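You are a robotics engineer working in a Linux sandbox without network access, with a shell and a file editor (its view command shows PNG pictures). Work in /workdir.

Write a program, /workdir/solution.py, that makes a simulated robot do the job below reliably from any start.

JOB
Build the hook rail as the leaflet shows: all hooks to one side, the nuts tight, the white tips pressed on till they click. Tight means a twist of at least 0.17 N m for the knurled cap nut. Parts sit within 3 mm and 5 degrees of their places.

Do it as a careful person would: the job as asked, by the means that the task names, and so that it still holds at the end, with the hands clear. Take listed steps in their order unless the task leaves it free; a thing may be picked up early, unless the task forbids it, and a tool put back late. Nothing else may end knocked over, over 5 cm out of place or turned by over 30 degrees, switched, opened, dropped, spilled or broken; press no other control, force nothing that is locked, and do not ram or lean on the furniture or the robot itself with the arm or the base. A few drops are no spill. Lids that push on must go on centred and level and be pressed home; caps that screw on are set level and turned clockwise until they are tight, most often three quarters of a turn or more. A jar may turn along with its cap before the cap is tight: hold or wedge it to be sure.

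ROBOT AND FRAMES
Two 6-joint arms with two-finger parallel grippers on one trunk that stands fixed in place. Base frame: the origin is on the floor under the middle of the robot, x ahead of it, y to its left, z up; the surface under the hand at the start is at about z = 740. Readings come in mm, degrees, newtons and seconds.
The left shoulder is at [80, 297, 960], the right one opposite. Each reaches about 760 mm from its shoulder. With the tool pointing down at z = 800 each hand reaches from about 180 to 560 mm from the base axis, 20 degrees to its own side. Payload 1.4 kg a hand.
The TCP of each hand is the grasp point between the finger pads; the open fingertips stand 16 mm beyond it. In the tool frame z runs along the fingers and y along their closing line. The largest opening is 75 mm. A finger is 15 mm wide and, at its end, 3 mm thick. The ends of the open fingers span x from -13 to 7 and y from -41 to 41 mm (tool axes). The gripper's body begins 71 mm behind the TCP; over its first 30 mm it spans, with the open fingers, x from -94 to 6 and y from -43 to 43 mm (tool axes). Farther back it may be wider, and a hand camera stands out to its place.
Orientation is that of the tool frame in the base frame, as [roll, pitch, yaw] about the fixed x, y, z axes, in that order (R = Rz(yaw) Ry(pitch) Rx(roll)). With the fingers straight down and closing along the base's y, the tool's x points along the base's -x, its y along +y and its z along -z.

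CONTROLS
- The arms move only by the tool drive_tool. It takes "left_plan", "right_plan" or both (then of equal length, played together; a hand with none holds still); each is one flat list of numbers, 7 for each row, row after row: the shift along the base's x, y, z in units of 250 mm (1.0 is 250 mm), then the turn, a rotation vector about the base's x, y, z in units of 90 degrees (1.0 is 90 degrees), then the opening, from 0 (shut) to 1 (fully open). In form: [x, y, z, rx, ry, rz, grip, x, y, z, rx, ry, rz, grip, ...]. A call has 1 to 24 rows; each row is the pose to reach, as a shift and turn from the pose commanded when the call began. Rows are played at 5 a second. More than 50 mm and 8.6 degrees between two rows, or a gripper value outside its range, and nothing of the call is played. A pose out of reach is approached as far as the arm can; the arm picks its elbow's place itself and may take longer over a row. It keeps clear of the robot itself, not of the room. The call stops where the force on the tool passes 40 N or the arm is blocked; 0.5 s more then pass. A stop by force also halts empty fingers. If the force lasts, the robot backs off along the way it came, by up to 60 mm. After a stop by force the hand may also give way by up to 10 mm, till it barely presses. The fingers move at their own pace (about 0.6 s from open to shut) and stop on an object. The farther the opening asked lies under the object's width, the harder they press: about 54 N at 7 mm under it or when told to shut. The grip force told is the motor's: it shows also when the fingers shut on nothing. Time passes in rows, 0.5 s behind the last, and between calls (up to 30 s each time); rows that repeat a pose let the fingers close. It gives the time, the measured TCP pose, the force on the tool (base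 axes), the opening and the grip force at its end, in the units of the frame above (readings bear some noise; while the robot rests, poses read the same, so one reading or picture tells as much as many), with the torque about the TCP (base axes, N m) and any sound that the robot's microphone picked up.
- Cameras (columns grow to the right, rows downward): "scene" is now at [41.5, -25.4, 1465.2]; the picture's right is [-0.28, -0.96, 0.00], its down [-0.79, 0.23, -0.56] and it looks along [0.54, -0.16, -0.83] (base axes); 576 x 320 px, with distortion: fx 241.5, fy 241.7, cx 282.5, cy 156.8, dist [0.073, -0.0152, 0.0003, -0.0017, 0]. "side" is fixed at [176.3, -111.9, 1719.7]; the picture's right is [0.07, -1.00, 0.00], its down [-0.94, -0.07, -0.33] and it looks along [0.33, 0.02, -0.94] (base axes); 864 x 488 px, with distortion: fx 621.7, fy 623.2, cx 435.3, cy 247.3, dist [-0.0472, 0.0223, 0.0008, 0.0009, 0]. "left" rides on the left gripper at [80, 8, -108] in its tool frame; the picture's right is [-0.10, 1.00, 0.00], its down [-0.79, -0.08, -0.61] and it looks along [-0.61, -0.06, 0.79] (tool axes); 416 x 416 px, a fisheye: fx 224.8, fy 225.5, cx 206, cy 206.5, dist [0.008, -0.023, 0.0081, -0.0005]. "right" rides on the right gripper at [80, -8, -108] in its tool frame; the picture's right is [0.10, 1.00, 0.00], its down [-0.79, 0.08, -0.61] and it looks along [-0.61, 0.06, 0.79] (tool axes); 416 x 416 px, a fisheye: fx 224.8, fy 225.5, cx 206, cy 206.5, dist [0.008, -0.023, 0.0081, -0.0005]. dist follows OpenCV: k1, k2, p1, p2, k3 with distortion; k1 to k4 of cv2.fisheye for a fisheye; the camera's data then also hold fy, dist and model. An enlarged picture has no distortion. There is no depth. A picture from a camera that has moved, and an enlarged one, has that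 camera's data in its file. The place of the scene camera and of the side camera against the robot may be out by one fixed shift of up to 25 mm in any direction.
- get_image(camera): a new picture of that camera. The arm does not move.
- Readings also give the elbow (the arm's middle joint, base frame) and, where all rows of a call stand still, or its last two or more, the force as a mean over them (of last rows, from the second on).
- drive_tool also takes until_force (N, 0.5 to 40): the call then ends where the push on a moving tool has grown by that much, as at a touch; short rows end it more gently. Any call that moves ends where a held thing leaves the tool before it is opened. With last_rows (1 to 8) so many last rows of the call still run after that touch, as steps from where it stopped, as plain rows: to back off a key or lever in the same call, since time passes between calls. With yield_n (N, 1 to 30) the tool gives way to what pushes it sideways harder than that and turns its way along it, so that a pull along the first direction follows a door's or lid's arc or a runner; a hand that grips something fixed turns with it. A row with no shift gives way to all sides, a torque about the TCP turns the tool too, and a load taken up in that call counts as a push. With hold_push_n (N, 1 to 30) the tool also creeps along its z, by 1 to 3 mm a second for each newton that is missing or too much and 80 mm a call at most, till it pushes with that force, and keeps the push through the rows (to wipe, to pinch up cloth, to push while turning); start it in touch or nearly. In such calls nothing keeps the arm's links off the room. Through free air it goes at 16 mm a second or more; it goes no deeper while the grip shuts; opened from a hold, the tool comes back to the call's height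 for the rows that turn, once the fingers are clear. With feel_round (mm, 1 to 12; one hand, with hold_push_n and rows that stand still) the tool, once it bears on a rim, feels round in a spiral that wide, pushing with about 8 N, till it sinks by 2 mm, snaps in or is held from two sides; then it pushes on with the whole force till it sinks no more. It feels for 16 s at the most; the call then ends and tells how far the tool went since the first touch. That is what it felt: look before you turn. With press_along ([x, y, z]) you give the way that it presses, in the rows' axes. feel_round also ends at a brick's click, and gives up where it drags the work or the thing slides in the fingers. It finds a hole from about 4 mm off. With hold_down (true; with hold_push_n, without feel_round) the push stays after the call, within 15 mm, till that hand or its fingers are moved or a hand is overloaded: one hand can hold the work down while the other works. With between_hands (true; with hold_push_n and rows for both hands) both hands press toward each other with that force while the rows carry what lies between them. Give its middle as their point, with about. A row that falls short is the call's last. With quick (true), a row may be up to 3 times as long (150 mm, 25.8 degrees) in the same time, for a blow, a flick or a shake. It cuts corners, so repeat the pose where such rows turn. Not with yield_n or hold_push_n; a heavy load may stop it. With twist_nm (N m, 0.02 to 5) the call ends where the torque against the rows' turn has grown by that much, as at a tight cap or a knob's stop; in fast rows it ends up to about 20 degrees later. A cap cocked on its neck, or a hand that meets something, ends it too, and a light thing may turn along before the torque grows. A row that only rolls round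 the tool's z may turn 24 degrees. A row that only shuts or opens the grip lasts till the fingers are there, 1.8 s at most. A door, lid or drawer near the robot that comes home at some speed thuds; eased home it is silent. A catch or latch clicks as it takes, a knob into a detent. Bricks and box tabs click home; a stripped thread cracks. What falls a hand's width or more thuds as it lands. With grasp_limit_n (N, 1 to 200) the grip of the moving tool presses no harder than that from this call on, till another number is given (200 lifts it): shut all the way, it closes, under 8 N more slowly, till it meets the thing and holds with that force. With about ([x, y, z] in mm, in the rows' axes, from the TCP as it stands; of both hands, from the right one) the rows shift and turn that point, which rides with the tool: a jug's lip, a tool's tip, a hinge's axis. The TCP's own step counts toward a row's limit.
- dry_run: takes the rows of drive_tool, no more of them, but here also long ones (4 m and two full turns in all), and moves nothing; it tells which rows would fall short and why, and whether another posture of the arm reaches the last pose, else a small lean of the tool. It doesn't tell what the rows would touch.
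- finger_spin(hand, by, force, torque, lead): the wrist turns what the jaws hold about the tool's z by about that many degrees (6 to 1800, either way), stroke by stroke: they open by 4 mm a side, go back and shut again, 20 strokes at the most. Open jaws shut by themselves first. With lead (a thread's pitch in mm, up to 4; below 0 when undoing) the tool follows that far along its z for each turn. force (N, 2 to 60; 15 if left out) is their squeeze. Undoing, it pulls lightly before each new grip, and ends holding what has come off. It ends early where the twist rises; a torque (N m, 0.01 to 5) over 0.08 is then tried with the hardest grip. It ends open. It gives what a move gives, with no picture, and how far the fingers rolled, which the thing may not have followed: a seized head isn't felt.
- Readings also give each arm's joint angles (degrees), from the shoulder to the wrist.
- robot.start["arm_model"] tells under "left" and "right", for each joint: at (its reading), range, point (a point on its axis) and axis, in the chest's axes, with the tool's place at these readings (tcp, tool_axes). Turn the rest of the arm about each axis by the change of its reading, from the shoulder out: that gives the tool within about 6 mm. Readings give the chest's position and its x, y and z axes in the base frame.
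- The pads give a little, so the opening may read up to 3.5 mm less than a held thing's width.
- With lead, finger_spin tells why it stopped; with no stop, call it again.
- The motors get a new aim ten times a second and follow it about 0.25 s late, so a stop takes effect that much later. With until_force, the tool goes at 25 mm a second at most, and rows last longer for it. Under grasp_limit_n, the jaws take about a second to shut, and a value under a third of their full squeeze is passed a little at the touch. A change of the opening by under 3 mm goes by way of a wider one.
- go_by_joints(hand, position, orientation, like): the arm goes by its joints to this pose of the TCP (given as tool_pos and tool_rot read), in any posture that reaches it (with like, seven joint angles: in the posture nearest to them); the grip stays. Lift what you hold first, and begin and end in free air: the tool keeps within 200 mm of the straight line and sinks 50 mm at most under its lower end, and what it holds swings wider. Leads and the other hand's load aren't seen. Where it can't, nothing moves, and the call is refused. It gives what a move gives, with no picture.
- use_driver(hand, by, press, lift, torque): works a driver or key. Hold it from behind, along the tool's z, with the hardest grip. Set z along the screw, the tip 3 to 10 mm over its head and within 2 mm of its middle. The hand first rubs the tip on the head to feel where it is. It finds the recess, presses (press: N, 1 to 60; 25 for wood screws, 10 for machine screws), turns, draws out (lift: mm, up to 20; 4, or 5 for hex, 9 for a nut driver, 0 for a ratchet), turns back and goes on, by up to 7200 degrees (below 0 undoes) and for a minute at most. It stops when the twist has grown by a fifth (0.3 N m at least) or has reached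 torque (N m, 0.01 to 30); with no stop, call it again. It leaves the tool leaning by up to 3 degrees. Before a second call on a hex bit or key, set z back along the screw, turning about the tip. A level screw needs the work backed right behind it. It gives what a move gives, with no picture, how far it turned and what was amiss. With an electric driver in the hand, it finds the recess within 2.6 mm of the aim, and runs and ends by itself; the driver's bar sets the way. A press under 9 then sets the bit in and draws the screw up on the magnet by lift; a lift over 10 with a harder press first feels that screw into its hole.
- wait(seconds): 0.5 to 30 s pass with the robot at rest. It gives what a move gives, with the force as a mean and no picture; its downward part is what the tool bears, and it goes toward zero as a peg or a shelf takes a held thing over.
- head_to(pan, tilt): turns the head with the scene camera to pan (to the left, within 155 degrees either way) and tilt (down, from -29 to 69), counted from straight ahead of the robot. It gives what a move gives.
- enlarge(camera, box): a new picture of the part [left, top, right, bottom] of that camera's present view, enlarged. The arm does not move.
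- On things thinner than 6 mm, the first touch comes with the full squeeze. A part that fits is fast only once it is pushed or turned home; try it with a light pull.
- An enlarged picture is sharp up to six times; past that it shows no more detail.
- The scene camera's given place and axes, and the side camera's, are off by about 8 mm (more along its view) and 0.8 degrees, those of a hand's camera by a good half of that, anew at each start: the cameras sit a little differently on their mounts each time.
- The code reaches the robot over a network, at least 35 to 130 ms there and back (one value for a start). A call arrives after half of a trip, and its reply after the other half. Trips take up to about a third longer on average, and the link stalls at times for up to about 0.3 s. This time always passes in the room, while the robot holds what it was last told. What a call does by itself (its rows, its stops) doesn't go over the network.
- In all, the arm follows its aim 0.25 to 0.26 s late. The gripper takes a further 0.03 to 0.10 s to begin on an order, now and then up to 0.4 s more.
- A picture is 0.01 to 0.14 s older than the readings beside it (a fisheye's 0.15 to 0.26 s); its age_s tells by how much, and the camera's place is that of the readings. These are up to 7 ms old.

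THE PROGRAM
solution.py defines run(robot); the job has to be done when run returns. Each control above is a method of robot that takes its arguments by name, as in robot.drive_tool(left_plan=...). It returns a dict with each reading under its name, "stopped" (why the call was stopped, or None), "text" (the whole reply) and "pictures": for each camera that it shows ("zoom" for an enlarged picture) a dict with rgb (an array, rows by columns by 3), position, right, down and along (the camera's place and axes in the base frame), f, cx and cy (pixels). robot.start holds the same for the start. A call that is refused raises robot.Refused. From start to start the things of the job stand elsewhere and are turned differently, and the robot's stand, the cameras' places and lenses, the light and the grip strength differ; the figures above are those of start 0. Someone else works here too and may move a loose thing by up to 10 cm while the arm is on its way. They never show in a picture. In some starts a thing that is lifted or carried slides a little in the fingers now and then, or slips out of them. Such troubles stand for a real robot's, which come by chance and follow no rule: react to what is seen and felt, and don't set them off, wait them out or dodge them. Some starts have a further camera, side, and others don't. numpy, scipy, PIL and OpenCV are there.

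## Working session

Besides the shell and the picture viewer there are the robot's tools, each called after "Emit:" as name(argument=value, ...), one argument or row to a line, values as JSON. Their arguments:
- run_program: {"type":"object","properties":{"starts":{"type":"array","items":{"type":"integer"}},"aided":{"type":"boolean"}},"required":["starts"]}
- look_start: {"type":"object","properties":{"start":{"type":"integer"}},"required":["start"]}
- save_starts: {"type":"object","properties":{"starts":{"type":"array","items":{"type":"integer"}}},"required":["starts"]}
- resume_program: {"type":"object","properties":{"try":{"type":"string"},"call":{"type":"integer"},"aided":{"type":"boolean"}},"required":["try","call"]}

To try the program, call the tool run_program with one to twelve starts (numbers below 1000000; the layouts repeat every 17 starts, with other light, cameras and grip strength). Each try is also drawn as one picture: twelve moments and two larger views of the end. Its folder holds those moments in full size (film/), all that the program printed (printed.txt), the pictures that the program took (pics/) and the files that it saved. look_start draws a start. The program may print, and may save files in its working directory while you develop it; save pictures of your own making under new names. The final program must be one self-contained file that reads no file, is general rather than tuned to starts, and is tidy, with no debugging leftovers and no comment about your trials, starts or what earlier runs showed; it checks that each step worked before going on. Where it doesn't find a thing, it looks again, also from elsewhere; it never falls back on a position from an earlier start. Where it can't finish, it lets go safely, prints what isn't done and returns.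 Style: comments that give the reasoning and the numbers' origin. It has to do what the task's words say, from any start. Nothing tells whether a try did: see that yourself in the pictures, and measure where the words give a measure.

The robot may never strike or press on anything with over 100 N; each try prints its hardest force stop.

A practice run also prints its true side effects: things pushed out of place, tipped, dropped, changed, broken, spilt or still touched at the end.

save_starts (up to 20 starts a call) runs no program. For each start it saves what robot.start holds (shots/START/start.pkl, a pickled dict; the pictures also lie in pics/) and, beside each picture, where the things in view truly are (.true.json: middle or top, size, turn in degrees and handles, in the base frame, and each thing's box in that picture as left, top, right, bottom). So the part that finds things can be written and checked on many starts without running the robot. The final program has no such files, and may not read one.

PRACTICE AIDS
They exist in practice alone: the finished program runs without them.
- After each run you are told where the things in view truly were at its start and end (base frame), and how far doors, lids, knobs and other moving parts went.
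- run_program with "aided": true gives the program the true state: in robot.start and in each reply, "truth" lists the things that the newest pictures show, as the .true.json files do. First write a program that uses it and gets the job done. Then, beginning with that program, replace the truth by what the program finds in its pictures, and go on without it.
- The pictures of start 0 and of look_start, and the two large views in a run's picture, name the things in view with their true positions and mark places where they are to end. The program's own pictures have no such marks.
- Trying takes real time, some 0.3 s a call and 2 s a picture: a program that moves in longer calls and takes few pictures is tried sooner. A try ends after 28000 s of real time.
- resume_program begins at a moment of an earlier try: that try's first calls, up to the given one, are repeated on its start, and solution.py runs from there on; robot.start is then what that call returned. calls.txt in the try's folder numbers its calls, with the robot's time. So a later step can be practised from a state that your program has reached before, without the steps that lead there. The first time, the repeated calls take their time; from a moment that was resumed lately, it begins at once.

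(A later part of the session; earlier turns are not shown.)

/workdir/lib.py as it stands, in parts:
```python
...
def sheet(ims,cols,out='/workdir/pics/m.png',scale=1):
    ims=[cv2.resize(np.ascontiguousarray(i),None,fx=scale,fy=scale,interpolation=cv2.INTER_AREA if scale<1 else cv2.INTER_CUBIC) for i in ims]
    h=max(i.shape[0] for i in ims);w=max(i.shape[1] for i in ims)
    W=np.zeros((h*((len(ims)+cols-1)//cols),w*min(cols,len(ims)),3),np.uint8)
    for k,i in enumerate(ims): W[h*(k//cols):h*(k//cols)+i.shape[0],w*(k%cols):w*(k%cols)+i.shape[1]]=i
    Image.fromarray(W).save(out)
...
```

```bash
cd /workdir && grep -v "settle\|route\|^     \|^follow" runs/033_start122/log.txt | sed -n '/^cal/,$p' | cut -c1-210 | head -150
```

```text
cal right [0.8 0.2 1.2 1.2 0.9 1.1 0.6 0.6 0.6 2.  1.6 2.7 1.1 1.9 1.2 1.3 1.9 0.7 1.1 2.4]
table [359.   40.6 756.5] [ 0.4  1.6 -0.3]
table [359.4  40.1 756.4] [2.3 2.7 2. ]
table [ 319.5 -220.4  756.6] [2.2 0.9 3.4]
table [ 319.4 -220.2  756.6] [0.9 1.1 2.7]
table [ 419.1 -480.9  757.8] [-0.8  0.6  0. ]
table [ 419.1 -481.   757.7] [-0.9 -0.5  0.8]
table [ 627.  -441.1  772. ] [ 2.9 -0.9  0.8]
table [ 628.5 -441.6  771.9] [-2.2  0.9 -0.5]
cal [ 0.   2.  -3.2  7.3 -3.5  2.8 19.9 13.7 -1.1 -1.4 -0.8 -0.2  0.9 -0.6  1.4] [ 433.3 -149.1  740.1] [0.8 0.4 2.1 3.4 1.7 2.6 1.2 1.2 1.6 1.3 1.3 2.2 5.4 3.9 1.  3.3 0.7 1.5 2.3 4.6]
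fingers left [-4.5 -4.2 -0.2] 0.51
fingers left [-4.5 -4.2 -0. ] [ 0.2 -0.1  0.1] 0.57
cal left [1.  0.7 1.3 0.9 0.6 1.5 1.5 0.8 0.7 1.1 0.2 0.8 2. ]
table [479.2 180.3 757.2] [-0.8  0.   1.1]
table [479.  179.8 757.2] [ 0.  -0.4  1.8]
table [299.7 180.1 759.1] [1.6 0.  2.8]
table [299.7 180.  759.1] [ 1.8 -1.5  2.9]
table [599.3 239.8 755.2] [-1.8  0.6  1.3]
table [599.7 239.8 755.2] [ 0.2 -0.1  2.6]
cal [ 0.7 -0.   0.2 -0.4 -0.1 -1.3 -3.4 -3.5  1.4  0.3 -0.4  0.2 -0.   0.1 -0.1] [ 433.3 -149.1  740.1] [1.  0.6 1.9 1.4 0.9 1.7 1.9 1.1 1.1 0.7 0.2 0.4 1.9]
STATE cal 102.20 call 106 {'drive_tool': [58, 121.09999999999997], 'head_to': [1, 1.6], 'get_image': [3, 5.5], 'enlarge': [44, 59.500000000000014]}
== fetch spacer 0 0.00 0.00 spacer right 2.50 [338.1 -39.9 740. ] [432.8 -21.6 748.1] 40.20 102.20
look spacer [2.4 2.1 0.8] 0.00 0.68
look spacer [-0.3 -0.6  0.3] 0.00 0.65
shut 17.80 [-2.  -1.2  0.9] [ 0.7  0.2 -1. ]
held 17.80 [-0.8  0.5  1.8] [-1.   3.6 -0. ] 0.92
held 17.80 [-0.3  0.   0.5] [-0.2  0.   0. ] 0.89
pin [-0.1 -2.2 -0.3] 0.64
touch 3.27 [ 0.3 -0.2  1.2]
peck 0 0 depth 48.81 [-0.1  0.9] [-0.8 -0.2  1.8]
== fetch spacer 0 0.00 0.00 spacer right 2.50 [342.7 123.2 740. ] [ 433.1 -108.4  748.1] 30.22 204.80
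look spacer [ 2.   0.5 -2.1] 0.00 0.66
look spacer [-0.5 -0.8 -2.1] 0.00 0.79
shut 18.60 [1.  0.8 4.1] [0.5 0.6 0.5]
held 18.60 [-0.8  0.6  4.7] [-1.   1.3 -0. ] 0.87
held 18.60 [-0.2  0.1  0.4] [-0.2  0.1 -0. ] 0.93
pin [1.  0.6 0.3] 0.70
touch 2.49 [1.5 0.7 2.8]
peck 0 0 depth 49.11 [-0.8  1. ] [1.4 1.1 3.5]
== fetch spacer 20 0.00 0.00 spacer right 2.50 [379.1 168.4 740. ] [ 434.  -192.8  748.1] 10.09 240.90
look spacer [-1.5 -7.  -0.5] 0.00 0.36
SETBACK a spacer is not where it was 248.50
gone hook [ 577. -489.  740.]
survey 260.70 bar 525 -99, hook 591 -354, hook 364 -574, hook 267 -349, nut 656 91, nut 413 106, nut 303 62, spacer 593 30, tip 589 -145, tip 559 137, tip 334 -102, tip 301 119, tip 233 -1, doubtful spacer 379 
== examine spacer [379.1 168.4 740. ] left 260.70
  found 1 spacer [372.8 167.1 739.4] -0.00
  found 0 [] [] []
== examine hook [ 619.9 -426.7  740. ] right 306.20
  found 1 hook [ 610.4 -437.3  738.8] 127.24
  found 0 [] [] []
== fetch spacer 30 0.00 0.00 spacer right 2.50 [372.8 167.1 739.4] [ 434.  -192.8  748.1] 10.09 306.20
look spacer [ 4.4 -6.7 -0.4] 0.00 0.32
SETBACK a spacer is not where it was 334.20
survey 346.50 bar 525 -99, hook 591 -354, hook 364 -574, hook 267 -349, hook 610 -437, nut 656 91, nut 413 106, nut 303 62, spacer 593 30, tip 589 -145, tip 559 137, tip 334 -102, tip 301 119, tip 233 -1, doubt
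== examine spacer [372.8 167.1 740. ] left 346.50
  found 1 spacer [373.3 168.7 739.7] 0.00
  found 0 [] [] []
== examine nut [ 630.  -444.4  740. ] right 393.30
  found 0 [] [] []
== fetch spacer 20 0.00 0.00 spacer right 2.50 [373.3 168.7 739.7] [ 434.  -192.8  748.1] 10.09 393.30
look spacer [ 4.9 -5.5 -1.2] 0.00 0.44
look spacer [ 2.4  1.6 -5.1] 0.00 0.58
shut 18.60 [-2.  -1.9  2.7] [0.9 1.5 1.4]
held 18.60 [-1.1  0.5  4.7] [-0.8  3.7  0.3] 0.93
held 18.60 [-0.2  0.2  0.3] [-0.4 -0.   0.2] 0.93
pin [-0.7  0.8 -0.5] 0.70
touch 3.51 [ 0.2 -0.3  2.1]
peck 0 0 depth -0.44 [0.4 0.6] [-0.6  0.   2. ]
peck 1.50 0 depth -0.55 [2.8 1.1] [-0.7  0.9  1.4]
peck -1.50 0 depth 3.53 [-2.7  0.2] [ 1.2  1.  -0.9]
peck 0 1.50 depth 0.44 [-1.1  1.6] [ 0.4 -0.6  1.8]
peck 0 -1.50 depth -0.38 [ 0.1 -1.3] [0.4 0.3 1.1]
peck 3 0 depth -0.39 [3.2 0.9] [1.2 0.7 2.3]
peck -3 0 depth 51.16 [-3.   0.3] [ 0.3 -0.3  4.1]
== fetch spacer 30 0.00 0.00 spacer right 2.50 [592.8  29.6 740. ] [ 433.4 -277.2  748.1] -0.01 464.90
look spacer [-16.3  -9.    0.2] 0.00 0.21
SETBACK a spacer is not where it was 472.30
survey 484.10 bar 524 -100, hook 591 -354, hook 364 -574, hook 267 -349, hook 610 -437, nut 656 91, nut 413 106, nut 303 62, tip 589 -145, tip 559 137, tip 334 -102, tip 301 119, tip 233 -1, doubtful spacer 593
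== examine spacer [592.8  29.6 740. ] right 507.10
  found 1 lying spacer [574.7  16.9 739.8] -60.83
  found 0 [] [] []
== relay lying spacer 25 90 0.00 spacer ends right 2.50 [574.7  16.9 739.8] [ 460. -400.  740.] -140.01 507.10
look lying spacer [-1.4  1.6  0.2] -9.54 0.47
look lying spacer [-0.1 -4.1 -0.8] 0.16 0.51
shut 0.00 [-2.7 -2.2  0.3] [0.3 0.7 1.5]
SETBACK the fingers missed a lying spacer 536.80
survey 548.00 bar 525 -99, hook 591 -354, hook 364 -574, hook 267 -349, hook 610 -437, nut 656 91, nut 413 106, nut 303 62, tip 589 -145, tip 559 137, tip 334 -102, tip 301 119, tip 233 -1, doubtful lying space
== examine lying spacer [573.6  18.9 740. ] right 570.40
  found 1 None None None
== examine nut [ 630.5 -444.3  740. ] right 593.90
  found 0 [] [] []
== examine tip [ 588.6 -145.3  740. ] right 605.40
  found 1 tip [ 579.9 -155.1  739.2] 0.00
  found 0 [] [] []
== examine tip [558.7 136.7 740. ] right 627.40
  found 1 tip [545.1 124.  739.8] -0.00
  found 0 [] [] []
== examine tip [ 334.3 -102.1  740. ] right 652.50
  found 1 tip [337.9 -99.7 740.4] -0.00
  found 0 [] [] []
== examine tip [301.3 119.2 740. ] right 673.10
  found 1 tip [303.  116.5 740.7] -0.00
  found 0 [] [] []
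== examine tip [232.9  -0.8 740. ] right 692.30
  found 1 tip [235.7   0.5 740.4] -0.00
  found 0 [] [] []
survey 708.80 bar 524 -100, hook 591 -354, hook 364 -574, hook 267 -349, hook 610 -437, nut 656 91, nut 413 106, nut 303 62, tip 580 -155, tip 545 124, tip 338 -100, tip 303 117, tip 236 1, doubtful spacer 592 
== examine spacer [592.2  29.  740. ] right 731.80
  found 1 lying spacer [574.4  18.2 738.8] 110.36
  found 0 [] [] []
== relay lying spacer 35 180 0.00 lying spacer left 1.30 [574.4  18.2 738.8] [260.  180.  749.7] 79.99 379.60
look lying spacer [13.2 11.2  0.2] -8.88 0.27
SETBACK a lying spacer is not where it was 765.80
survey 765.80 bar 525 -99, hook 591 -354, hook 364 -574, hook 267 -349, hook 610 -437, nut 656 91, nut 413 106, nut 303 62, tip 580 -155, tip 545 124, tip 338 -100, tip 303 117, tip 236 1, doubtful lying spacer
== examine lying spacer [575.2  16.1 740. ] right 811.40
  found 1 lying spacer [575.7  14.2 739.8] -68.13
  found 0 [] [] []
== examine nut [ 630.7 -444.7  740. ] right 837.90
  found 0 [] [] []
== relay lying spacer 35 90 0.00 spacer ends right 2.50 [575.7  14.2 739.8] [ 460. -400.  740.] -140.01 837.90
look lying spacer [-5.7  4.7  0.3] -7.23 0.47
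look lying spacer [ 0.5 -2.1 -0.3] 0.73 0.49
shut 0.00 [-0.5 -0.3  1.7] [-1.4 -0.2 -0.2]
SETBACK the fingers missed a lying spacer 857.10
survey 868.30 bar 524 -100, hook 591 -354, hook 364 -574, hook 267 -349, hook 610 -437, nut 656 91, nut 413 106, nut 303 62, tip 580 -155, tip 545 124, tip 338 -100, tip 303 117, tip 236 1, doubtful lying space
== examine lying spacer [574.8  16.3 740. ] right 890.90
  found 1 None None None
== examine tip [ 579.9 -155.1  740. ] right 914.50
  found 1 tip [ 579.3 -144.5  739.6] 0.00
  found 0 [] [] []
== examine tip [545.1 124.  740. ] right 936.60
  found 1 lying tip [546.2 127.2 740.1] 121.72
  found 0 [] [] []
== examine tip [337.9 -99.7 740. ] right 959.10
  found 1 tip [337.4 -99.7 740.6] 0.00
  found 0 [] [] []
== examine tip [303.  116.5 740. ] right 976.30
  found 1 tip [303.9 116.2 742.1] -0.00
  found 0 [] [] []
== examine tip [235.7   0.5 740. ] right 995.10
  found 1 tip [235.3   0.4 741.8] -0.00
  found 0 [] [] []
survey 1009.50 bar 525 -99, hook 591 -354, hook 364 -574, hook 267 -349, hook 610 -437, lying tip 546 127, nut 656 91, nut 413 106, nut 303 62, tip 579 -144, tip 337 -100, tip 304 116, tip 235 0, doubtful nut 6
== examine nut [ 633.4 -442.7  740. ] right 1028.70
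  found 0 [] [] []
== examine spacer [593.8  29.9 740. ] right 1041.20
  found 1 None None None
== sweep [ 210. -300.  740.] right [('nut', array([ 181., -218.,  740.]))]
== examine nut [ 180.9 -218.   740. ] right 1074.20
  found 0 [] [] []
```

```bash
cd /workdir && for d in runs/033_start*; do echo $d; grep "^fingers right\|^cal \[" $d/log.txt | cut -c1-260 | grep -v "\] 0\.[0-9]*$XX" ; done | awk 'length>0' | head -100; ls runs/033_start122/v00*.jpg runs/033_start126/v00*.jpg
```

```text
runs/033_start120
cal [ -0.2   0.9   0.6   1.    0.4  -0.9  22.3 -17.8   3.3  -0.2  -0.9  -0.3  -0.6   0.5  -0.1] [ 416.  -218.9  738.5] [0.6 0.3 0.2 0.9 1.8 1.1 0.7 1.3 2.7 0.8 1.9 1.7 0.6 2.1 1.9 0.6 1.  0.7 1.  2. ]
cal [  0.5   0.4   0.8   2.4   1.3   0.9  17.1 -19.9   1.4   1.1  -0.2   0.6  -0.6   0.9  -0.2] [ 416.  -218.9  738.6] [1.3 2.1 2.  3.2 3.1 2.8 2.  1.8 1.4 3.1 2.1 2.4 0.7 2.6 1.1]
runs/033_start121
cal [ -0.1   0.1   0.8  -0.4  -0.5  -1.1  14.5 -11.3   2.8  -0.2  -0.9  -0.7  -0.2   0.7   0. ] [ 497.  -145.5  739. ] [0.6 0.4 1.  1.7 1.9 1.5 0.8 1.1 2.6 4.5 1.1 2.7 3.2 1.8 0.2 1.6 2.7 1.3 2.6 0.5 2.4]
cal [  1.    0.1   0.8  -0.6  -1.1   0.6   7.3 -13.9   2.1   0.1  -0.2  -0.3  -0.3   0.4   0.1] [ 497.  -145.5  739.1] [0.3 0.1 2.5 2.  2.  1.4 1.6 0.5 0.9 0.7 1.2 0.4 1.2]
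runs/033_start122
cal [ 0.   2.  -3.2  7.3 -3.5  2.8 19.9 13.7 -1.1 -1.4 -0.8 -0.2  0.9 -0.6  1.4] [ 433.3 -149.1  740.1] [0.8 0.4 2.1 3.4 1.7 2.6 1.2 1.2 1.6 1.3 1.3 2.2 5.4 3.9 1.  3.3 0.7 1.5 2.3 4.6]
cal [ 0.7 -0.   0.2 -0.4 -0.1 -1.3 -3.4 -3.5  1.4  0.3 -0.4  0.2 -0.   0.1 -0.1] [ 433.3 -149.1  740.1] [1.  0.6 1.9 1.4 0.9 1.7 1.9 1.1 1.1 0.7 0.2 0.4 1.9]
runs/033_start123
cal [-0.1 -0.2  1.4  1.9 -0.9 -4.8 36.9 -3.5  2.  -0.4 -0.6 -0.5  0.1  0.3 -0.2] [ 466.1 -298.   740.3] [0.8 0.3 1.1 0.9 1.1 1.  1.5 0.7 1.1 0.9 1.2 1.2 1.4 1.4 0.2 0.3 0.1 1.2 2.7]
cal [ 0.1 -0.2  0.7 -0.2 -0.   0.1 22.5 -4.7  1.8  0.2  0.   0.   0.   0.7  0.5] [ 466.1 -298.   740.4] [0.3 0.6 1.4 0.9 1.3 2.8 2.  1.1 0.3 2.1 1.2 0.5 0.5 2.6]
runs/033_start124
cal [ -0.3  -0.2   1.3  -1.5   1.4   0.6   1.8 -26.6   3.7  -0.7  -0.9  -1.1  -0.1   0.9   0.1] [ 463.6 -203.7  738.6] [0.4 1.5 1.4 0.7 0.8 0.7 0.7 1.  2.  3.4 1.7 2.8 3.5 2.4 0.3 1.9 2.2 0.8 2.1 0.6 1.3]
cal [  0.3   0.7   0.3   3.6  -0.8   1.7  10.6 -19.9   1.2  -0.2   0.3  -0.3  -0.3   0.2   0. ] [ 463.6 -203.7  738.6] [1.1 1.  1.6 2.1 2.2 2.  0.6 1.1 0.5]
runs/033_start125
cal [ 0.3  0.7 -0.3 -1.7 -0.7  0.5 -6.9 14.1  3.6 -0.6 -0.9 -0.2 -0.5  1.   0.3] [ 372.8 -137.9  739.3] [0.1 0.3 1.3 1.2 1.3 1.4 0.7 1.3 1.5 3.2 1.7 2.8 0.9 1.8 0.9 1.2 1.1 2.3 1.1 2.8]
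cal [ 0.7  0.7  0.5  1.4  2.3 -2.8 -4.5  2.   2.3  0.3 -0.3  0.2 -0.5 -0.  -0.6] [ 372.8 -137.9  739.3] [0.6 1.2 2.2 1.6 1.9 0.8 1.  0.8 0.6 0.3 0.2 0.6 1.1 1.4 1.2 1.4]
runs/033_start126
cal [ 0.1  1.  -1.3  2.3 -3.6 -5.5 17.3  2.6  2.3 -1.8 -1.7 -1.8  0.3  0.5 -0.2] [ 447.6 -193.3  745.6] [1.5 0.8 3.5 3.9 2.7 2.8 0.6 1.9 2.5 4.3 3.1 3.3 1.4 0.6 2.2 2.6 0.6 2.2 1.4 4.5]
cal [-0.7 -0.3 -1.2  1.8  1.2  0.2 12.8 -2.9 -4.7  0.7 -0.7  0.7  0.5 -0.5 -0. ] [ 447.6 -193.3  745.6] [0.3 0.3 0.9 1.6 2.2 1.2 0.8 1.2 0.9 1.5 1.6 0.9 1.6]
runs/033_start127
cal [-0.1  0.2  0.2  1.5  1.6 -0.4 -9.9 -9.7  0.7 -0.3 -1.  -1.  -0.1  0.6  0.2] [409.  -76.6 739.2] [0.6 0.5 2.8 1.8 2.1 1.7 1.9 1.8 1.8 3.1 1.  2.8 2.8 2.6 0.4 2.6 0.8 1.  2.  1.8 4. ]
cal [  0.2   0.8   1.1  -0.8   2.5  -4.2 -23.  -16.1   5.5   0.    0.4   0.3  -0.5   0.   -0.6] [409.  -76.6 739.3] [1.  1.1 2.9 2.8 1.3 1.  1.1 0.7 0.5 0.4 1.2 1.  0.5 2.  3.9 2.4]
runs/033_start128
cal [-0.1 -0.4  0.5  0.9 -1.7 -5.7 16.   3.2 -0.  -0.5 -0.6 -0.9  0.1  0.7  0.3] [ 501.6 -153.3  740.3] [0.8 0.2 1.4 1.6 1.5 1.9 1.3 0.8 1.  1.3 2.7 2.  2.7 0.6 1.3 0.3 1.5 1.  1.1 0.9 1.9]
cal [ 0.2  0.   0.7 -0.8 -1.5 -1.7 10.9  4.1  1.9 -0.1 -0.1  0.1 -0.4  0.5 -0.1] [ 501.6 -153.3  740.3] [0.2 0.6 1.  0.8 1.2 1.4 0.6 0.4 0.8 1.1]
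runs/033_start129
cal [ -0.1   0.4   0.3  -3.9   0.6  -0.1  -8.1 -15.1   6.7  -0.6  -0.9  -0.5  -0.3   1.2   0.4] [ 384.8 -194.4  739.7] [0.4 0.7 1.1 1.4 1.1 1.1 0.9 0.3 1.2 0.3 1.  2.2 2.  2.9 1.  0.8 1.9 1.7 0.8 0.9 1.  1.4]
cal [ -0.1   0.5   0.6   0.9   1.7  -1.2   4.3 -14.3  -0.1   1.    0.3  -0.2  -0.7   0.3  -0.4] [ 384.8 -194.4  739.8] [1.3 1.2 1.9 2.1 3.1 2.8 0.8 2.3 3.6 2.1 1.5 3.1 0.4]
runs/033_start130
cal [ 0.2 -0.   0.2 -4.5  1.1  0.  -7.8 11.2  3.9  0.4 -1.5  0.2 -0.2  1.1 -0.2] [ 481.9 -189.1  738.9] [0.4 0.9 0.9 1.3 1.1 0.9 0.7 0.5 0.6 2.7 2.1 1.9 1.7 1.3 0.6 2.1 2.6 0.8 2.9 1.4]
cal [ 1.3  1.  -0.3  3.5  0.3 -0.5  9.6 16.9  2.4  0.7  0.6 -0.2  0.5  0.5  0. ] [ 481.9 -189.1  738.9] [1.3 1.5 3.2 1.1 4.4 1.7 3.8 0.9 3.4 1.4 1.8 1.5]
runs/033_start131
cal [-0.2 -0.4  1.2  1.2  1.8 -0.6 35.6 -2.   0.4  0.6 -1.3 -0.3 -0.1  1.1 -0. ] [ 496.2 -228.2  740.2] [0.8 0.5 1.2 1.8 2.1 6.  4.1 1.6 2.7 2.7 1.  2.3 2.  2.1 0.8 3.  0.4 0.9 1.2 0.3 1.3]
cal [ 0.7 -0.   0.7 -3.4  0.5  1.   2.5 -0.2  5.3 -0.1 -0.2  0.1 -0.   0.7  0.4] [ 496.2 -228.2  740.2] [0.4 0.9 1.5 1.  1.1 0.8 0.5 0.4 1.2 0.6 1.1]
runs/033_start122/v000_map.jpg
runs/033_start122/v001_fingers.jpg
runs/033_start122/v002_fingers.jpg
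runs/033_start122/v003_plate.jpg
runs/033_start122/v004_stud.jpg
runs/033_start122/v005_stud.jpg
runs/033_start122/v006_stud.jpg
runs/033_start122/v007_stud.jpg
runs/033_start122/v008_stud.jpg
runs/033_start122/v009_stud.jpg
runs/033_start126/v000_map.jpg
runs/033_start126/v001_fingers.jpg
runs/033_start126/v002_fingers.jpg
runs/033_start126/v003_fingers.jpg
runs/033_start126/v004_fingers.jpg
runs/033_start126/v005_fingers.jpg
runs/033_start126/v006_fingers.jpg
runs/033_start126/v007_fingers.jpg
runs/033_start126/v008_fingers.jpg
runs/033_start126/v009_plate.jpg
```

```bash
cd /workdir && for d in runs/033_start* runs/030_start* runs/026_start*; do echo "$d $(grep '^fingers' $d/log.txt | grep '\] \[' | sed 's/fingers //; s/\] \[.*\]/]/' | tr '\n' '|')"; done; cat mont.py | head -20; python3 - <<'EOF'
from lib import *
ims=[np.array(Image.open(p)) for p in sorted(glob.glob('runs/033_start122/v00[12]_fingers.jpg'))+sorted(glob.glob('runs/033_start126/v00[1278]_fingers.jpg'))]
print([i.shape for i in ims]);sheet(ims,3)
EOF
```

```text
runs/033_start120 right [ 1.3 -3.2 -1. ] 0.54|left [-2.  -3.  -4.5] 0.54|
runs/033_start121 right [-10.5   1.3  10.3] 0.56|left [-7.5 -4.   1.2] 0.57|
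runs/033_start122 right [ 0.5 -0.4 -0. ] 0.58|left [-4.5 -4.2 -0. ] 0.57|
runs/033_start123 right [ 4.1  1.5 10.5] 0.50|left [ 0.5  0.7 -6.3] 0.54|
runs/033_start124 right [-1.5  0.7  6.6] 0.59|left [-1.  -4.2  0.4] 0.61|
runs/033_start125 right [ 2.3 -0.3  4.9] 0.58|left [-5.8  2.7  7.9] 0.55|
runs/033_start126 right [8.9 0.2 4.6] 0.21|right [13.7  3.5  2.5] 0.15|right [8.6 0.5 4.5] 0.22|right [12.4  6.  -1. ] 0.34|left [1.4 0.4 3.5] 0.56|
runs/033_start127 right [-3.6 -4.8  5.3] 0.56|left [ 1.6 -3.2 -8.6] 0.62|
runs/033_start128 right [-3.4  5.3  4.2] 0.51|left [-1.2 -7.8  3.6] 0.58|
runs/033_start129 right [ 3.7 -1.  -7.6] 0.60|left [2.4 1.  0. ] 0.54|
runs/033_start130 right [-1.1  1.6 10.8] 0.57|left [-7.4 -3.1  1.6] 0.55|
runs/033_start131 right [-6.5 -7.4  4.9] 0.53|left [-7.8 -1.5  7.4] 0.58|
runs/030_start112 right [ 1.4 -5.2 -1. ] 0.55|left [-0.1 -1.4  6.5] 0.49|
runs/030_start53 right [-1.5  1.2  4.3] 0.61|left [-3.8  4.  -0.5] 0.60|
runs/030_start54 right [-0.8  0.2  0.5] 0.57|left [-3.1 -1.   3.3] 0.54|
runs/030_start55 right [-6.4 -0.7  2.8] 0.50|left [3.4 1.8 0.2] 0.57|
runs/030_start56 right [ 6.3 -2.1 -2.3] 0.57|left [-2.6  2.7  9.8] 0.58|
runs/030_start59 right [-5.7 -0.6  4.1] 0.57|left [-1.8 -0.6  5.2] 0.52|
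runs/030_start62 right [-1.7 -1.6  6.3] 0.56|left [-3.3 -0.2  8.7] 0.55|
runs/030_start63 right [-0.2 -0.7 -6.6] 0.51|left [ 5.8 -0.8 -4.7] 0.59|
runs/030_start66 right [5.4 1.8 3.6] 0.50|left [-5.6 -1.1  5.4] 0.58|
runs/030_start67 right [-0.9  3.3 -2.6] 0.58|left [-9.  -3.6  5.6] 0.60|
runs/030_start69 right [ 1.1 -1.1  1.3] 0.56|left [-3.1  2.7 -4.9] 0.53|
runs/030_start82 right [-5.8  3.1  3. ] 0.55|left [ 4.6  2.7 -4.4] 0.56|
runs/026_start34 right [ 2.1 -4.8  0.7] 0.59|left [-7.5  1.7  4.1] 0.56|
runs/026_start35 right [ 3.6  2.4 -1.9] 0.56|left [-3.1  1.4  3.1] 0.57|
runs/026_start38 right [ 0.6 -5.5 -2.3] 0.57|left [ 2.4  4.4 -0.2] 0.57|
runs/026_start40 right [ 4.8 -3.2 -3. ] 0.60|left [-0.8 -4.4 -0.3] 0.56|
runs/026_start41 right [-7.1 -5.5  0.6] 0.55|left [-6.7  2.9  6. ] 0.57|
runs/026_start43 right [ 1.9  1.1 -5.4] 0.56|left [-3.8 -1.   5.3] 0.57|
runs/026_start44 right [ 6.  -1.6 -4.1] 0.56|left [-2.8 -2.3 -0.2] 0.25|left [-2.7 -2.3 -0.1] 0.20|left [-3.  -2.1  0.3] 0.30|
runs/026_start46 right [-0.7  8.6  7.1] 0.49|left [-5.8  1.1  2. ] 0.58|
runs/026_start47 right [ 2.  -4.9 -2.1] 0.59|left [-2.1  3.6  1. ] 0.57|
runs/026_start48 right [-0.7 -2.1  4. ] 0.58|left [-2.4 -5.8  1.4] 0.57|
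runs/026_start49 right [-3.   3.   0.8] 0.56|left [-2.2 -2.6  7.4] 0.57|
runs/026_start65 right [-4.5  0.8  3. ] 0.58|left [-2.7  4.8  4.3] 0.58|
import sys
from PIL import Image, ImageDraw
def mont(files,out,cols=3,scale=1.0):
    ims=[Image.open(f).convert('RGB') for f in files]
    ims=[i.resize((int(i.width*scale),int(i.height*scale)),Image.LANCZOS) for i in ims]
    w=max(i.width for i in ims);h=max(i.height for i in ims)
    W=Image.new('RGB',(w*min(cols,len(ims)),h*((len(ims)+cols-1)//cols)))
    for k,(i,f) in enumerate(zip(ims,files)):
        ImageDraw.Draw(i).text((2,2),f.split('/')[-1][:-4],fill=(255,255,0))
        W.paste(i,(w*(k%cols),h*(k//cols)))
    W.save(out)
if __name__=='__main__':
    mont(sys.argv[3:],'/workdir/pics/m.png',int(sys.argv[1]),float(sys.argv[2]))
[(416, 416, 3), (416, 416, 3), (416, 416, 3), (416, 416, 3), (416, 416, 3), (416, 416, 3)]
```

View /workdir/pics/m.png

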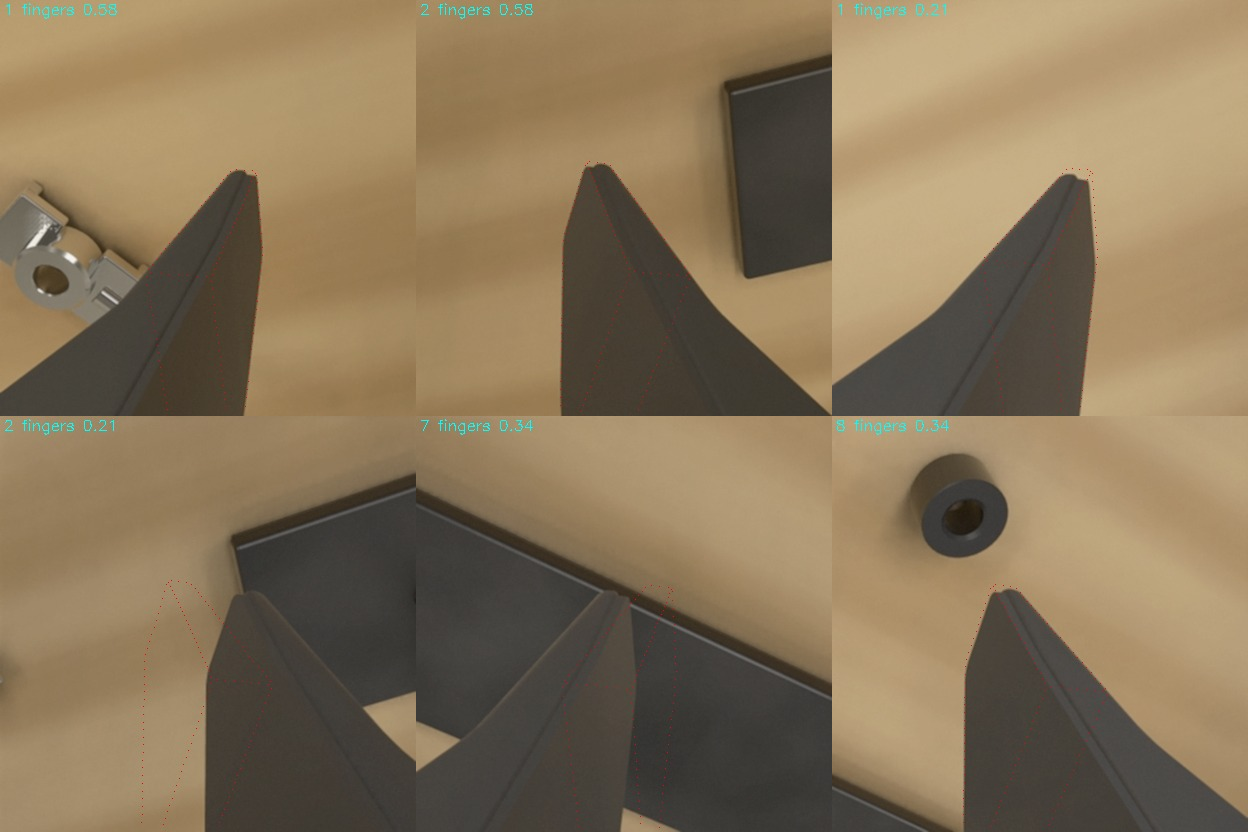

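```bash
cd /workdir && grep -h "^table" runs/03[03]_start*/log.txt runs/026_start*/log.txt | sed 's/[][]/ /g' | awk '{print int($4+0.5)}' | sort -n | uniq -c | tr '\n' ';'; echo; grep -v "settle\|route\|^     \|^follow" runs/033_start131/log.txt | sed -n '/^STATE cal/,/STATE spacer/p' | cut -c1-200 | grep -v "^held\|^pin\|^touch" | head -110
```

```text
      1 745;      4 748;      4 749;      2 750;      8 751;      7 752;     29 753;     38 754;     61 755;     81 756;     79 757;     43 758;     28 759;     12 760;      3 761;      3 762;      1 764;      1 766;      1 767;      2 772;
STATE cal 100.40 call 104 {'drive_tool': [57, 122.80000000000001], 'head_to': [1, 1.3], 'get_image': [3, 4.4], 'enlarge': [43, 57.50000000000002]}
== fetch spacer 0 0.00 0.00 spacer right 2.50 [488.9 -11.7 740. ] [ 491.7 -100.8  748.2] 22.03 100.40
look spacer [-1.7  3.5  1.4] 0.00 0.71
look spacer [ 0.6 -1.1  1.7] 0.00 0.76
shut 18.60 [0.  0.2 0.6] [-0.1 -1.3  0.3]
peck 0 0 depth 47.52 [-1.1 -1.5] [-4.9 -2.6  0.6]
== relay spacer 35 0.00 0.00 spacer right 2.50 [549.2 102.1 740. ] [380. -20. 740.] 41.43 206.50
look spacer [6.5 6.6 0.3] 0.00 0.38
SETBACK a spacer is not where it was 213.20
survey 225.50 bar 601 -179, hook 614 -440, hook 414 -441, hook 393 -240, hook 332 -320, nut 513 46, nut 486 186, nut 371 192, nut 308 13, spacer 592 122, spacer 574 199, tip 674 -139, tip 404 -314, ti
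== examine spacer [549.2 102.1 740. ] right 247.60
gone spacer [591.9 122.2 740. ]
  found 1 nut [550.1 114.  741. ] -0.00
  found 0 [] [] []
== relay spacer 15 0.00 0.00 spacer left 2.50 [574.3 199.5 740. ] [380. -20. 740.] -48.57 166.40
look spacer [-10.4   0.7  -1.9] 0.00 0.84
look spacer [ 1.2 -0.6 -0.5] 0.00 0.80
shut 17.70 [-0.5  0.6  1.2] [-0.7  1.6  0.6]
set down True [-0.   1.   1.1]
== fetch spacer 0 0.00 0.00 spacer right 2.50 [380. -19. 740.] [ 496.1 -184.4  748.2] 11.43 270.00
look spacer [4.5 1.9 1.2] 0.00 0.76
look spacer [-1.5 -0.8  2.3] 0.00 0.89
shut 17.50 [ 0.6 -0.4 -0.5] [ 0.2 -0.5  0.7]
peck 0 0 depth 47.24 [-0.9  0.2] [3.4 0.7 2.6]
== examine nut [513.3  46.4 740. ] right 354.30
  found 1 nut [516.2  52.6 740.6] -0.00
  found 0 [] [] []
== examine nut [486.2 185.7 740. ] left 373.30
  found 1 nut [478.5 187.5 741. ] 0.00
  found 0 [] [] []
== examine nut [371.  192.5 740. ] left 373.30
  found 1 nut [360.4 192.3 739.9] 0.00
  found 0 [] [] []
== examine nut [307.8  12.8 740. ] right 438.30
  found 1 nut [305.8  14.4 740.4] 0.00
  found 0 [] [] []
== examine nut [550.1 114.  740. ] right 459.50
  found 1 nut [550.8 111.3 741.8] -0.00
  found 0 [] [] []
survey 481.00 bar 601 -179, hook 614 -440, hook 414 -441, hook 393 -240, hook 332 -320, nut 516 53, nut 479 187, nut 360 192, nut 306 14, nut 551 111, tip 674 -139, tip 404 -314, tip 392 -104, tip 319
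== examine spacer [591.9 122.2 740. ] right 504.30
  found 1 None None None
== sweep [ 210. -300.  740.] right []
== sweep [210. -80. 740.] right []
== sweep [210. 140. 740.] left []
== sweep [210. 360. 740.] left [('spacer', array([287., 460., 740.]))]
== examine spacer [286.9 459.6 740. ] left 538.50
  found 0 [] [] []
== sweep [ 210. -520.  740.] right []
== sweep [ 210. -740.  740.] right []
== sweep [ 420. -740.  740.] right []
== sweep [ 420. -520.  740.] right []
== sweep [ 420. -300.  740.] right []
== sweep [420. -80. 740.] right [('nut', array([ 260., -102.,  740.]))]
== examine nut [ 260.  -101.7  740. ] right 615.70
  found 0 [] [] []
== sweep [420. 140. 740.] right []
== sweep [420. 360. 740.] left [('spacer', array([253., 393., 740.])), ('hook', array([242., 257., 740.]))]
== examine spacer [253.4 393.3 740. ] left 631.20
  found 0 [] [] []
== examine hook [227.2 259.6 740. ] left 631.20
  found 0 [] [] []
== sweep [630. 400. 740.] left [('spacer', array([461., 435., 740.]))]
== examine spacer [461.2 434.6 740. ] left 631.20
  found 0 [] [] []
== sweep [630. 230. 740.] left [('spacer', array([581., 125., 740.]))]
== examine spacer [580.8 125.3 740. ] right 711.00
  found 0 [] [] []
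== sweep [630.  10. 740.] right [('spacer', array([597., 130., 740.]))]
== examine spacer [596.7 130.2 740. ] right 726.40
  found 1 nut [597.8 129.9 742.5] 0.00
  found 0 [] [] []
== sweep [ 630. -210.  740.] right []
== sweep [ 630. -430.  740.] right [('spacer', array([ 458., -557.,  740.]))]
== examine spacer [ 458.4 -556.7  740. ] right 762.80
  found 0 [] [] []
== sweep [ 630. -650.  740.] right []
== examine tip [ 674.  -139.2  740. ] right 781.30
  found 1 tip [ 678.4 -136.2  740.6] 0.00
  found 0 [] [] []
== examine hook [ 628.7 -443.3  740. ] right 803.10
  found 1 hook [ 618.8 -441.   737.2] -10.99
  found 0 [] [] []
== examine hook [ 401.  -448.4  740. ] right 831.00
  found 1 hook [ 414.  -441.2  737.9] -147.58
  found 0 [] [] []
== examine tip [ 404.5 -313.5  740. ] right 852.80
  found 1 tip [ 403.6 -312.2  739.2] 0.00
  found 0 [] [] []
== examine hook [ 388.6 -225.7  740. ] right 879.50
  found 1 hook [ 392.5 -239.2  739.2] 107.77
  found 0 [] [] []
== examine tip [ 391.6 -104.4  740. ] right 907.50
  found 1 tip [ 391.2 -103.1  740.1] -0.00
  found 0 [] [] []
== examine hook [ 321.7 -331.3  740. ] right 928.20
  found 1 hook [ 331.1 -320.4  739.4] -129.35
  found 0 [] [] []
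== examine tip [318.6  98.6 740. ] right 956.40
  found 1 tip [318.3 103.4 742. ] 0.00
  found 0 [] [] []
== examine nut [516.2  52.6 740. ] right 974.20
  found 1 nut [514.3  48.7 740.9] -0.00
  found 0 [] [] []
== examine nut [478.5 187.5 740. ] left 993.70
  found 1 nut [475.3 186.4 740.8] 0.00
  found 0 [] [] []
== examine nut [360.4 192.3 740. ] left 993.70
  found 1 nut [360.1 192.7 739.9] 0.00
  found 0 [] [] []
```

```bash
cd /workdir && grep -v "settle\|route\|^     \|^follow" runs/033_start123/log.txt | sed -n '/^STATE bar/,/STATE hook/p' | cut -c1-330 | head -90
```

```text
STATE bar 427.10 call 248 {'drive_tool': [155, 505.70000000000005], 'head_to': [2, 2.1], 'get_image': [4, 6.6], 'enlarge': [87, 131.49999999999997]}
== fetch hook 0 180 0.00 hook right 2.50 [ 360.1 -285.2  740. ] [ 466.7 -171.5  766.4] -179.88 427.10
look hook [-0.2 -0.3 -0.1] -0.58 0.63
look hook [-0.9  0.3  0.3] 0.04 0.68
shut 18.70 [-0.8 -0.9  2.1] [ 0.   0.2 -1.5]
held 18.70 [ 1.  -0.4  0.4] [-0.8  0.2 -0.1] 0.60
held 18.70 [ 0.  -0.4  0.2] [0.9 0.3 1.4] 0.64
pin [-0.4  1.5  0.2] 0.75
touch 2.91 [-2.5 -0.2 -0.5]
peck 0 0 depth 22.10 [-0.4 -0.7] [-0.3  0.4  1.7]
shake 22.53 [-0.3 -1.3] [4.7 1.5 4.2]
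shake 23.33 [-1.5  0.8] [3.8 1.2 3.8]
shake 26.56 [-0.3 -0.4] [-0.1 -0.2  2.1]
== fetch hook -20 150 0.00 hook right 2.50 [ 364.4 -531.8  740. ] [ 466.6 -255.4  766.4] -179.78 477.00
look hook [ 1.3 -1.1  0.4] -0.22 0.59
look hook [-0.   2.3 -0.2] 0.79 0.51
shut 19.00 [-0.3  0.5  1.2] [-1.4  0.2  0.7]
held 19.00 [-1.2 -0.7 -1. ] [-0.5  2.4  1.7] 0.21
SETBACK a hook does not lie in the hand as it should 494.50
survey 511.90 hook 622 -392, hook 335 -337, nut 544 131, nut 520 83, nut 476 24, nut 349 71, tip 625 -57, tip 427 83, tip 395 -208, tip 340 -428, doubtful hook 365 -534, [ 466.8 -297.9  740.4]
== examine hook [ 370.3 -547.8  740. ] right 528.40
  found 1 hook [ 367.3 -529.   739.7] -100.08
  found 0 [] [] []
== fetch hook 0 165 0.00 hook right 2.50 [ 367.3 -529.   739.7] [ 466.6 -255.4  766.4] -179.78 528.40
look hook [-0.9 -1.4  0.3] 1.14 0.54
look hook [ 1.2  2.1 -0.3] -1.14 0.51
shut 18.20 [-0.4  1.2  1.4] [-0.1  0.3  0. ]
held 18.20 [-0.2 -0.  -0.3] [-1.   1.  -0.6] 0.56
held 17.90 [-0.1 -0.1  0.4] [-0.5 -0.7 -3.2] 0.64
pin [-0.3  0.7  0. ] 0.76
touch 4.28 [0.6 0.2 1.2]
peck 0 0 depth 26.02 [ 0.2 -1.1] [2.3 0.  2.1]
== fetch hook 20 195 0.00 hook right 2.50 [ 622.2 -391.6  740. ] [ 466.8 -339.8  766.4] -179.74 586.90
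look hook [-0.7  2.8  0.3] 0.72 0.62
look hook [ 1.8  0.1 -0.4] -0.26 0.55
shut 17.40 [-5.4  1.4 -0.2] [ 0.4  0.2 -1.3]
held 17.40 [-1.3 -0.4 -0.2] [ 2.1 -0.7  5.4] 0.59
held 17.40 [-0.1 -0.4 -0.2] [-0.  -0.5  0.9] 0.64
pin [-0.5 -0.9 -0.1] 0.78
touch 0.69 [-0.2  0.7  1.2]
peck 0 0 depth 25.27 [-0.9 -1.1] [ 0.1 -0.2  1.2]
== relay hook 0 0 0.00 hook right 2.50 [ 335.2 -337.2  740. ] [ 280. -620.  740.] -139.81 625.70
look hook [-0.6 -1.1  0. ] 0.44 0.56
look hook [-0.3  0.3  0.6] -0.19 0.66
shut 18.70 [0.  0.2 1.5] [-0.9  0.1 -1.3]
held 18.70 [-0.3 -0.4  0.6] [-0.3  0.9 -0.8] 0.67
held 18.70 [ 0.1 -0.2 -0.2] [ 0.2  0.6 -0.2] 0.62
set down True [-0.   1.8  3.9]
== fetch hook 0 165 0.00 hook right 2.50 [ 280.  -618.2  740. ] [ 466.6 -425.5  766.4] -179.81 656.40
look hook [-0.8 -1.5 -0. ] 0.33 0.52
look hook [0.2 0.9 0.5] 0.08 0.57
shut 20.80 [-1.8  1.1  0.4] [-0.2  0.  -1.8]
held 20.80 [0.1 0.5 0. ] [ 1.7  0.5 14.6] 0.34
held 5.70 [-0.8 -0.6 -0.2] [-1.2  2.7 -4.6] 0.24
SETBACK a hook does not lie in the hand as it should 682.20
STOP right stopped in row 1 (right hand): the force on the tool passed its limit at 45 N (the readings are from after the stop); the commanded pose is now the measured one [ 284.1 -615.2  814.3] [0.4 1.4 2.9]
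survey 696.80 nut 544 131, nut 520 83, nut 476 24, nut 349 71, tip 625 -57, tip 427 83, tip 395 -208, tip 340 -428, doubtful hook 283 -615, hook 277 -633, [ 468.5 -292.6  740.4]
== examine hook [ 271.4 -624.6  740. ] right 714.50
  found 1 upturned hook [ 279.1 -632.2  741.1] 57.84
  found 0 [] [] []
== relay upturned hook 52 180 0.00 upturned hook right 2.50 [ 279.1 -632.2  741.1] [ 300.  -520.   761.5] -120.19 714.50
look upturned hook [-0.2 -0.4 -0.3] -1.40 0.40
look upturned hook [-0.4 -0.5  0.5] 0.44 0.30
shut 21.30 [0.6 0.3 1.7] [-0.6 -1.   0.6]
held 21.30 [-1.7 -0.1 -1. ] [0.3 1.  0.5] 0.35
held 21.10 [-1.3  0.3 -0.6] [-1.2 -0.8  4. ] 0.63
set down True [-1.5 -0.8  6.3]
== examine upturned hook [ 290.1 -535.4  740. ] right 769.00
  found 1 hook [ 291.2 -548.8  740.9] -113.39
  found 0 [] [] []
== fetch hook 0 165 0.00 hook right 2.50 [ 291.2 -548.8  740.9] [ 468.1 -420.1  766.4] 179.81 769.00
look hook [-0.1 -0.4  0.5] 0.59 0.62
look hook [ 0.8  1.4 -0.1] -0.64 0.49
shut 20.80 [-1.   0.9  0.1] [-0.8 -0.  -1.4]
held 20.80 [1.2 0.  0.7] [ 1.2 -1.  14. ] 0.36
held 5.70 [-1.7 -0.4 -0.5] [-0.6  3.7 -1.4] 0.24
SETBACK a hook does not lie in the hand as it should 804.90
STOP right stopped in row 1 (right hand): the force on the tool passed its limit at 49 N (the readings are from after the stop); the commanded pose is now the measured one [ 301.7 -552.5  813.1] [-1.2  0.5 -2.1]
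survey 820.90 nut 544 131, nut 520 83, nut 476 24, nut 349 71, tip 625 -57, tip 427 83, tip 395 -208, tip 340 -428, doubtful hook 302 -556, nut 281 -585, [ 468.5 -292.6  740.4]
== examine hook [ 295.5 -569.5  740. ] right 837.40
  found 1 upturned hook [ 289.1 -579.9  740.5] 71.27
  found 0 [] [] []
== relay upturned hook 0 180 0.00 upturned hook right 2.50 [ 289.1 -579.9  740.5] [ 340. -560.  740.] 179.81 837.40
look upturned hook [-1.  -0.7 -0. ] -1.27 0.37
look upturned hook [-0.3 -1.7  0.3] 0.01 0.32
shut 21.30 [-0.6 -0.1  0.7] [-0.6  1.4 -0.4]
held 21.30 [1.  0.3 0.2] [-0.9 -0.1 -0.4] 0.31
held 21.30 [ 0.4 -0.9  0.4] [-1.4 -0.3  2. ] 0.37
set down True [0.2 1.7 0.9]
== relay upturned hook 52 180 0.00 upturned hook right 2.50 [ 340.2 -558.3  740. ] [ 320.  -520.   761.5] -120.19 876.20
```

```bash
cd /workdir && ls runs/033_start131/v0[3-9]*.jpg | grep -v stud | head -50 | tr '\n' ' '; grep -n "^     \|found\|examine spacer" runs/033_start131/log.txt | grep -A16 "examine spacer \[549\|examine spacer \[591\|examine spacer \[596" | cut -c1-100 | head -70
```

```text
runs/033_start131/v035_spacer.jpg runs/033_start131/v036_spacer.jpg runs/033_start131/v037_spacer.jpg runs/033_start131/v038_spacer.jpg runs/033_start131/v040_spacer.jpg runs/033_start131/v041_map.jpg runs/033_start131/v042_id.jpg runs/033_start131/v043_id.jpg runs/033_start131/v044_id.jpg runs/033_start131/v045_id.jpg runs/033_start131/v046_spacer.jpg runs/033_start131/v047_spacer.jpg runs/033_start131/v048_spacer.jpg runs/033_start131/v049_spacer.jpg runs/033_start131/v050_spacer.jpg runs/033_start131/v051_spacer.jpg runs/033_start131/v052_spacer.jpg runs/033_start131/v053_spacer.jpg runs/033_start131/v055_id.jpg runs/033_start131/v056_id.jpg runs/033_start131/v057_id.jpg runs/033_start131/v058_id.jpg runs/033_start131/v059_id.jpg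 runs/033_start131/v060_id.jpg runs/033_start131/v061_id.jpg runs/033_start131/v062_id.jpg runs/033_start131/v063_id.jpg runs/033_start131/v064_id.jpg runs/033_start131/v065_id.jpg runs/033_start131/v066_id.jpg runs/033_start131/v067_id.jpg runs/033_start131/v068_id.jpg runs/033_start131/v069_id.jpg runs/033_start131/v070_id.jpg runs/033_start131/v071_id.jpg runs/033_start131/v072_id.jpg runs/033_start131/v073_id.jpg runs/033_start131/v074_id.jpg runs/033_start131/v075_map.jpg runs/033_start131/v076_id.jpg runs/033_start131/v077_id.jpg runs/033_start131/v078_map.jpg runs/033_start131/v079_map.jpg runs/033_start131/v080_map.jpg runs/033_start131/v081_map.jpg runs/033_start131/v082_id.jpg runs/033_start131/v083_id.jpg runs/033_start131/v084_map.jpg runs/033_start131/v085_map.jpg runs/033_start131/v086_map.jpg 88:== examine spacer [549.2 102.1 740. ] right 247.60
90:     spacer 0.47 0.91 0.27
91:     nut 0.57 1.00 0.35
92:     tip 0.48 0.76 0.28
93:     hook 0.14 1.00 0.53
94:     lying spacer 0.36 0.89 0.31
95:     lying spacer 0.38 0.89 0.32
96:     lying nut 0.23 1.00 0.45
97:     lying nut 0.27 1.00 0.36
98:     lying tip 0.38 0.59 0.28
99:     lying tip 0.46 0.74 0.31
100:     upturned nut 0.22 1.00 0.49
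101:     upturned tip 0.24 0.80 0.34
102:     upturned hook 0.14 1.00 0.90
103:  found 1 nut [550.1 114.  741. ] -0.00
104:  found 0 [] [] []
138:     spacer 0.28 1.00 1.11
--
245:== examine spacer [591.9 122.2 740. ] right 504.30
246:     spacer 0.31 0.94 0.24
247:     nut 0.36 1.00 0.31
248:     tip 0.30 0.74 0.24
249:     lying spacer 0.33 0.89 0.26
250:     lying spacer 0.34 0.91 0.27
251:     lying nut 0.18 1.00 0.40
252:     lying nut 0.15 1.00 0.44
253:     lying tip 0.33 0.74 0.26
254:     lying tip 0.46 0.75 0.27
255:     upturned nut 0.16 1.00 0.45
256:     upturned tip 0.34 0.79 0.27
257:  found 1 None None None
275:== examine spacer [286.9 459.6 740. ] left 538.50
276:  found 0 [] [] []
301:  found 0 [] [] []
313:== examine spacer [253.4 393.3 740. ] left 631.20
--
347:== examine spacer [596.7 130.2 740. ] right 726.40
348:     spacer 0.37 0.92 0.24
349:     nut 0.58 1.00 0.32
350:     tip 0.32 0.75 0.24
351:     hook 0.12 1.00 0.46
352:     lying spacer 0.35 0.90 0.28
353:     lying spacer 0.36 0.91 0.28
354:     lying nut 0.25 1.00 0.34
355:     lying nut 0.22 1.00 0.42
356:     lying tip 0.32 0.59 0.22
357:     lying tip 0.42 0.74 0.28
358:     upturned nut 0.26 1.00 0.45
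359:     upturned tip 0.35 0.79 0.28
360:  found 1 nut [597.8 129.9 742.5] 0.00
361:  found 0 [] [] []
372:== examine spacer [ 458.4 -556.7  740. ] right 762.80
373:  found 0 [] [] []
--
834:== examine spacer [596.4 125.4 740. ] right 1486.80
835:     spacer 0.30 0.95 0.25
836:     nut 0.38 1.00 0.32
837:     tip 0.30 0.74 0.25
838:     hook 0.13 1.00 0.48
839:     lying spacer 0.33 0.89 0.27
840:     lying spacer 0.34 0.89 0.27
841:     lying nut 0.23 1.00 0.34
842:     lying nut 0.18 1.00 0.40
843:     lying tip 0.34 0.71 0.26
844:     lying tip 0.47 0.83 0.41
845:     upturned nut 0.15 1.00 0.46
846:     upturned tip 0.33 0.78 0.28
847:     upturned hook 0.16 1.00 0.93
848:  found 1 None None None
853:== examine spacer [454.7 127.6 740. ] right 1508.10
```

```bash
cd /workdir && python3 - <<'EOF'
from lib import *
ims=[np.array(Image.open('runs/033_start131/'+n+'.jpg')) for n in ('v040_spacer','v042_id','v043_id','v046_spacer','v076_id','v077_id')]
sheet(ims,3)
EOF
```

```text
(no output)
```

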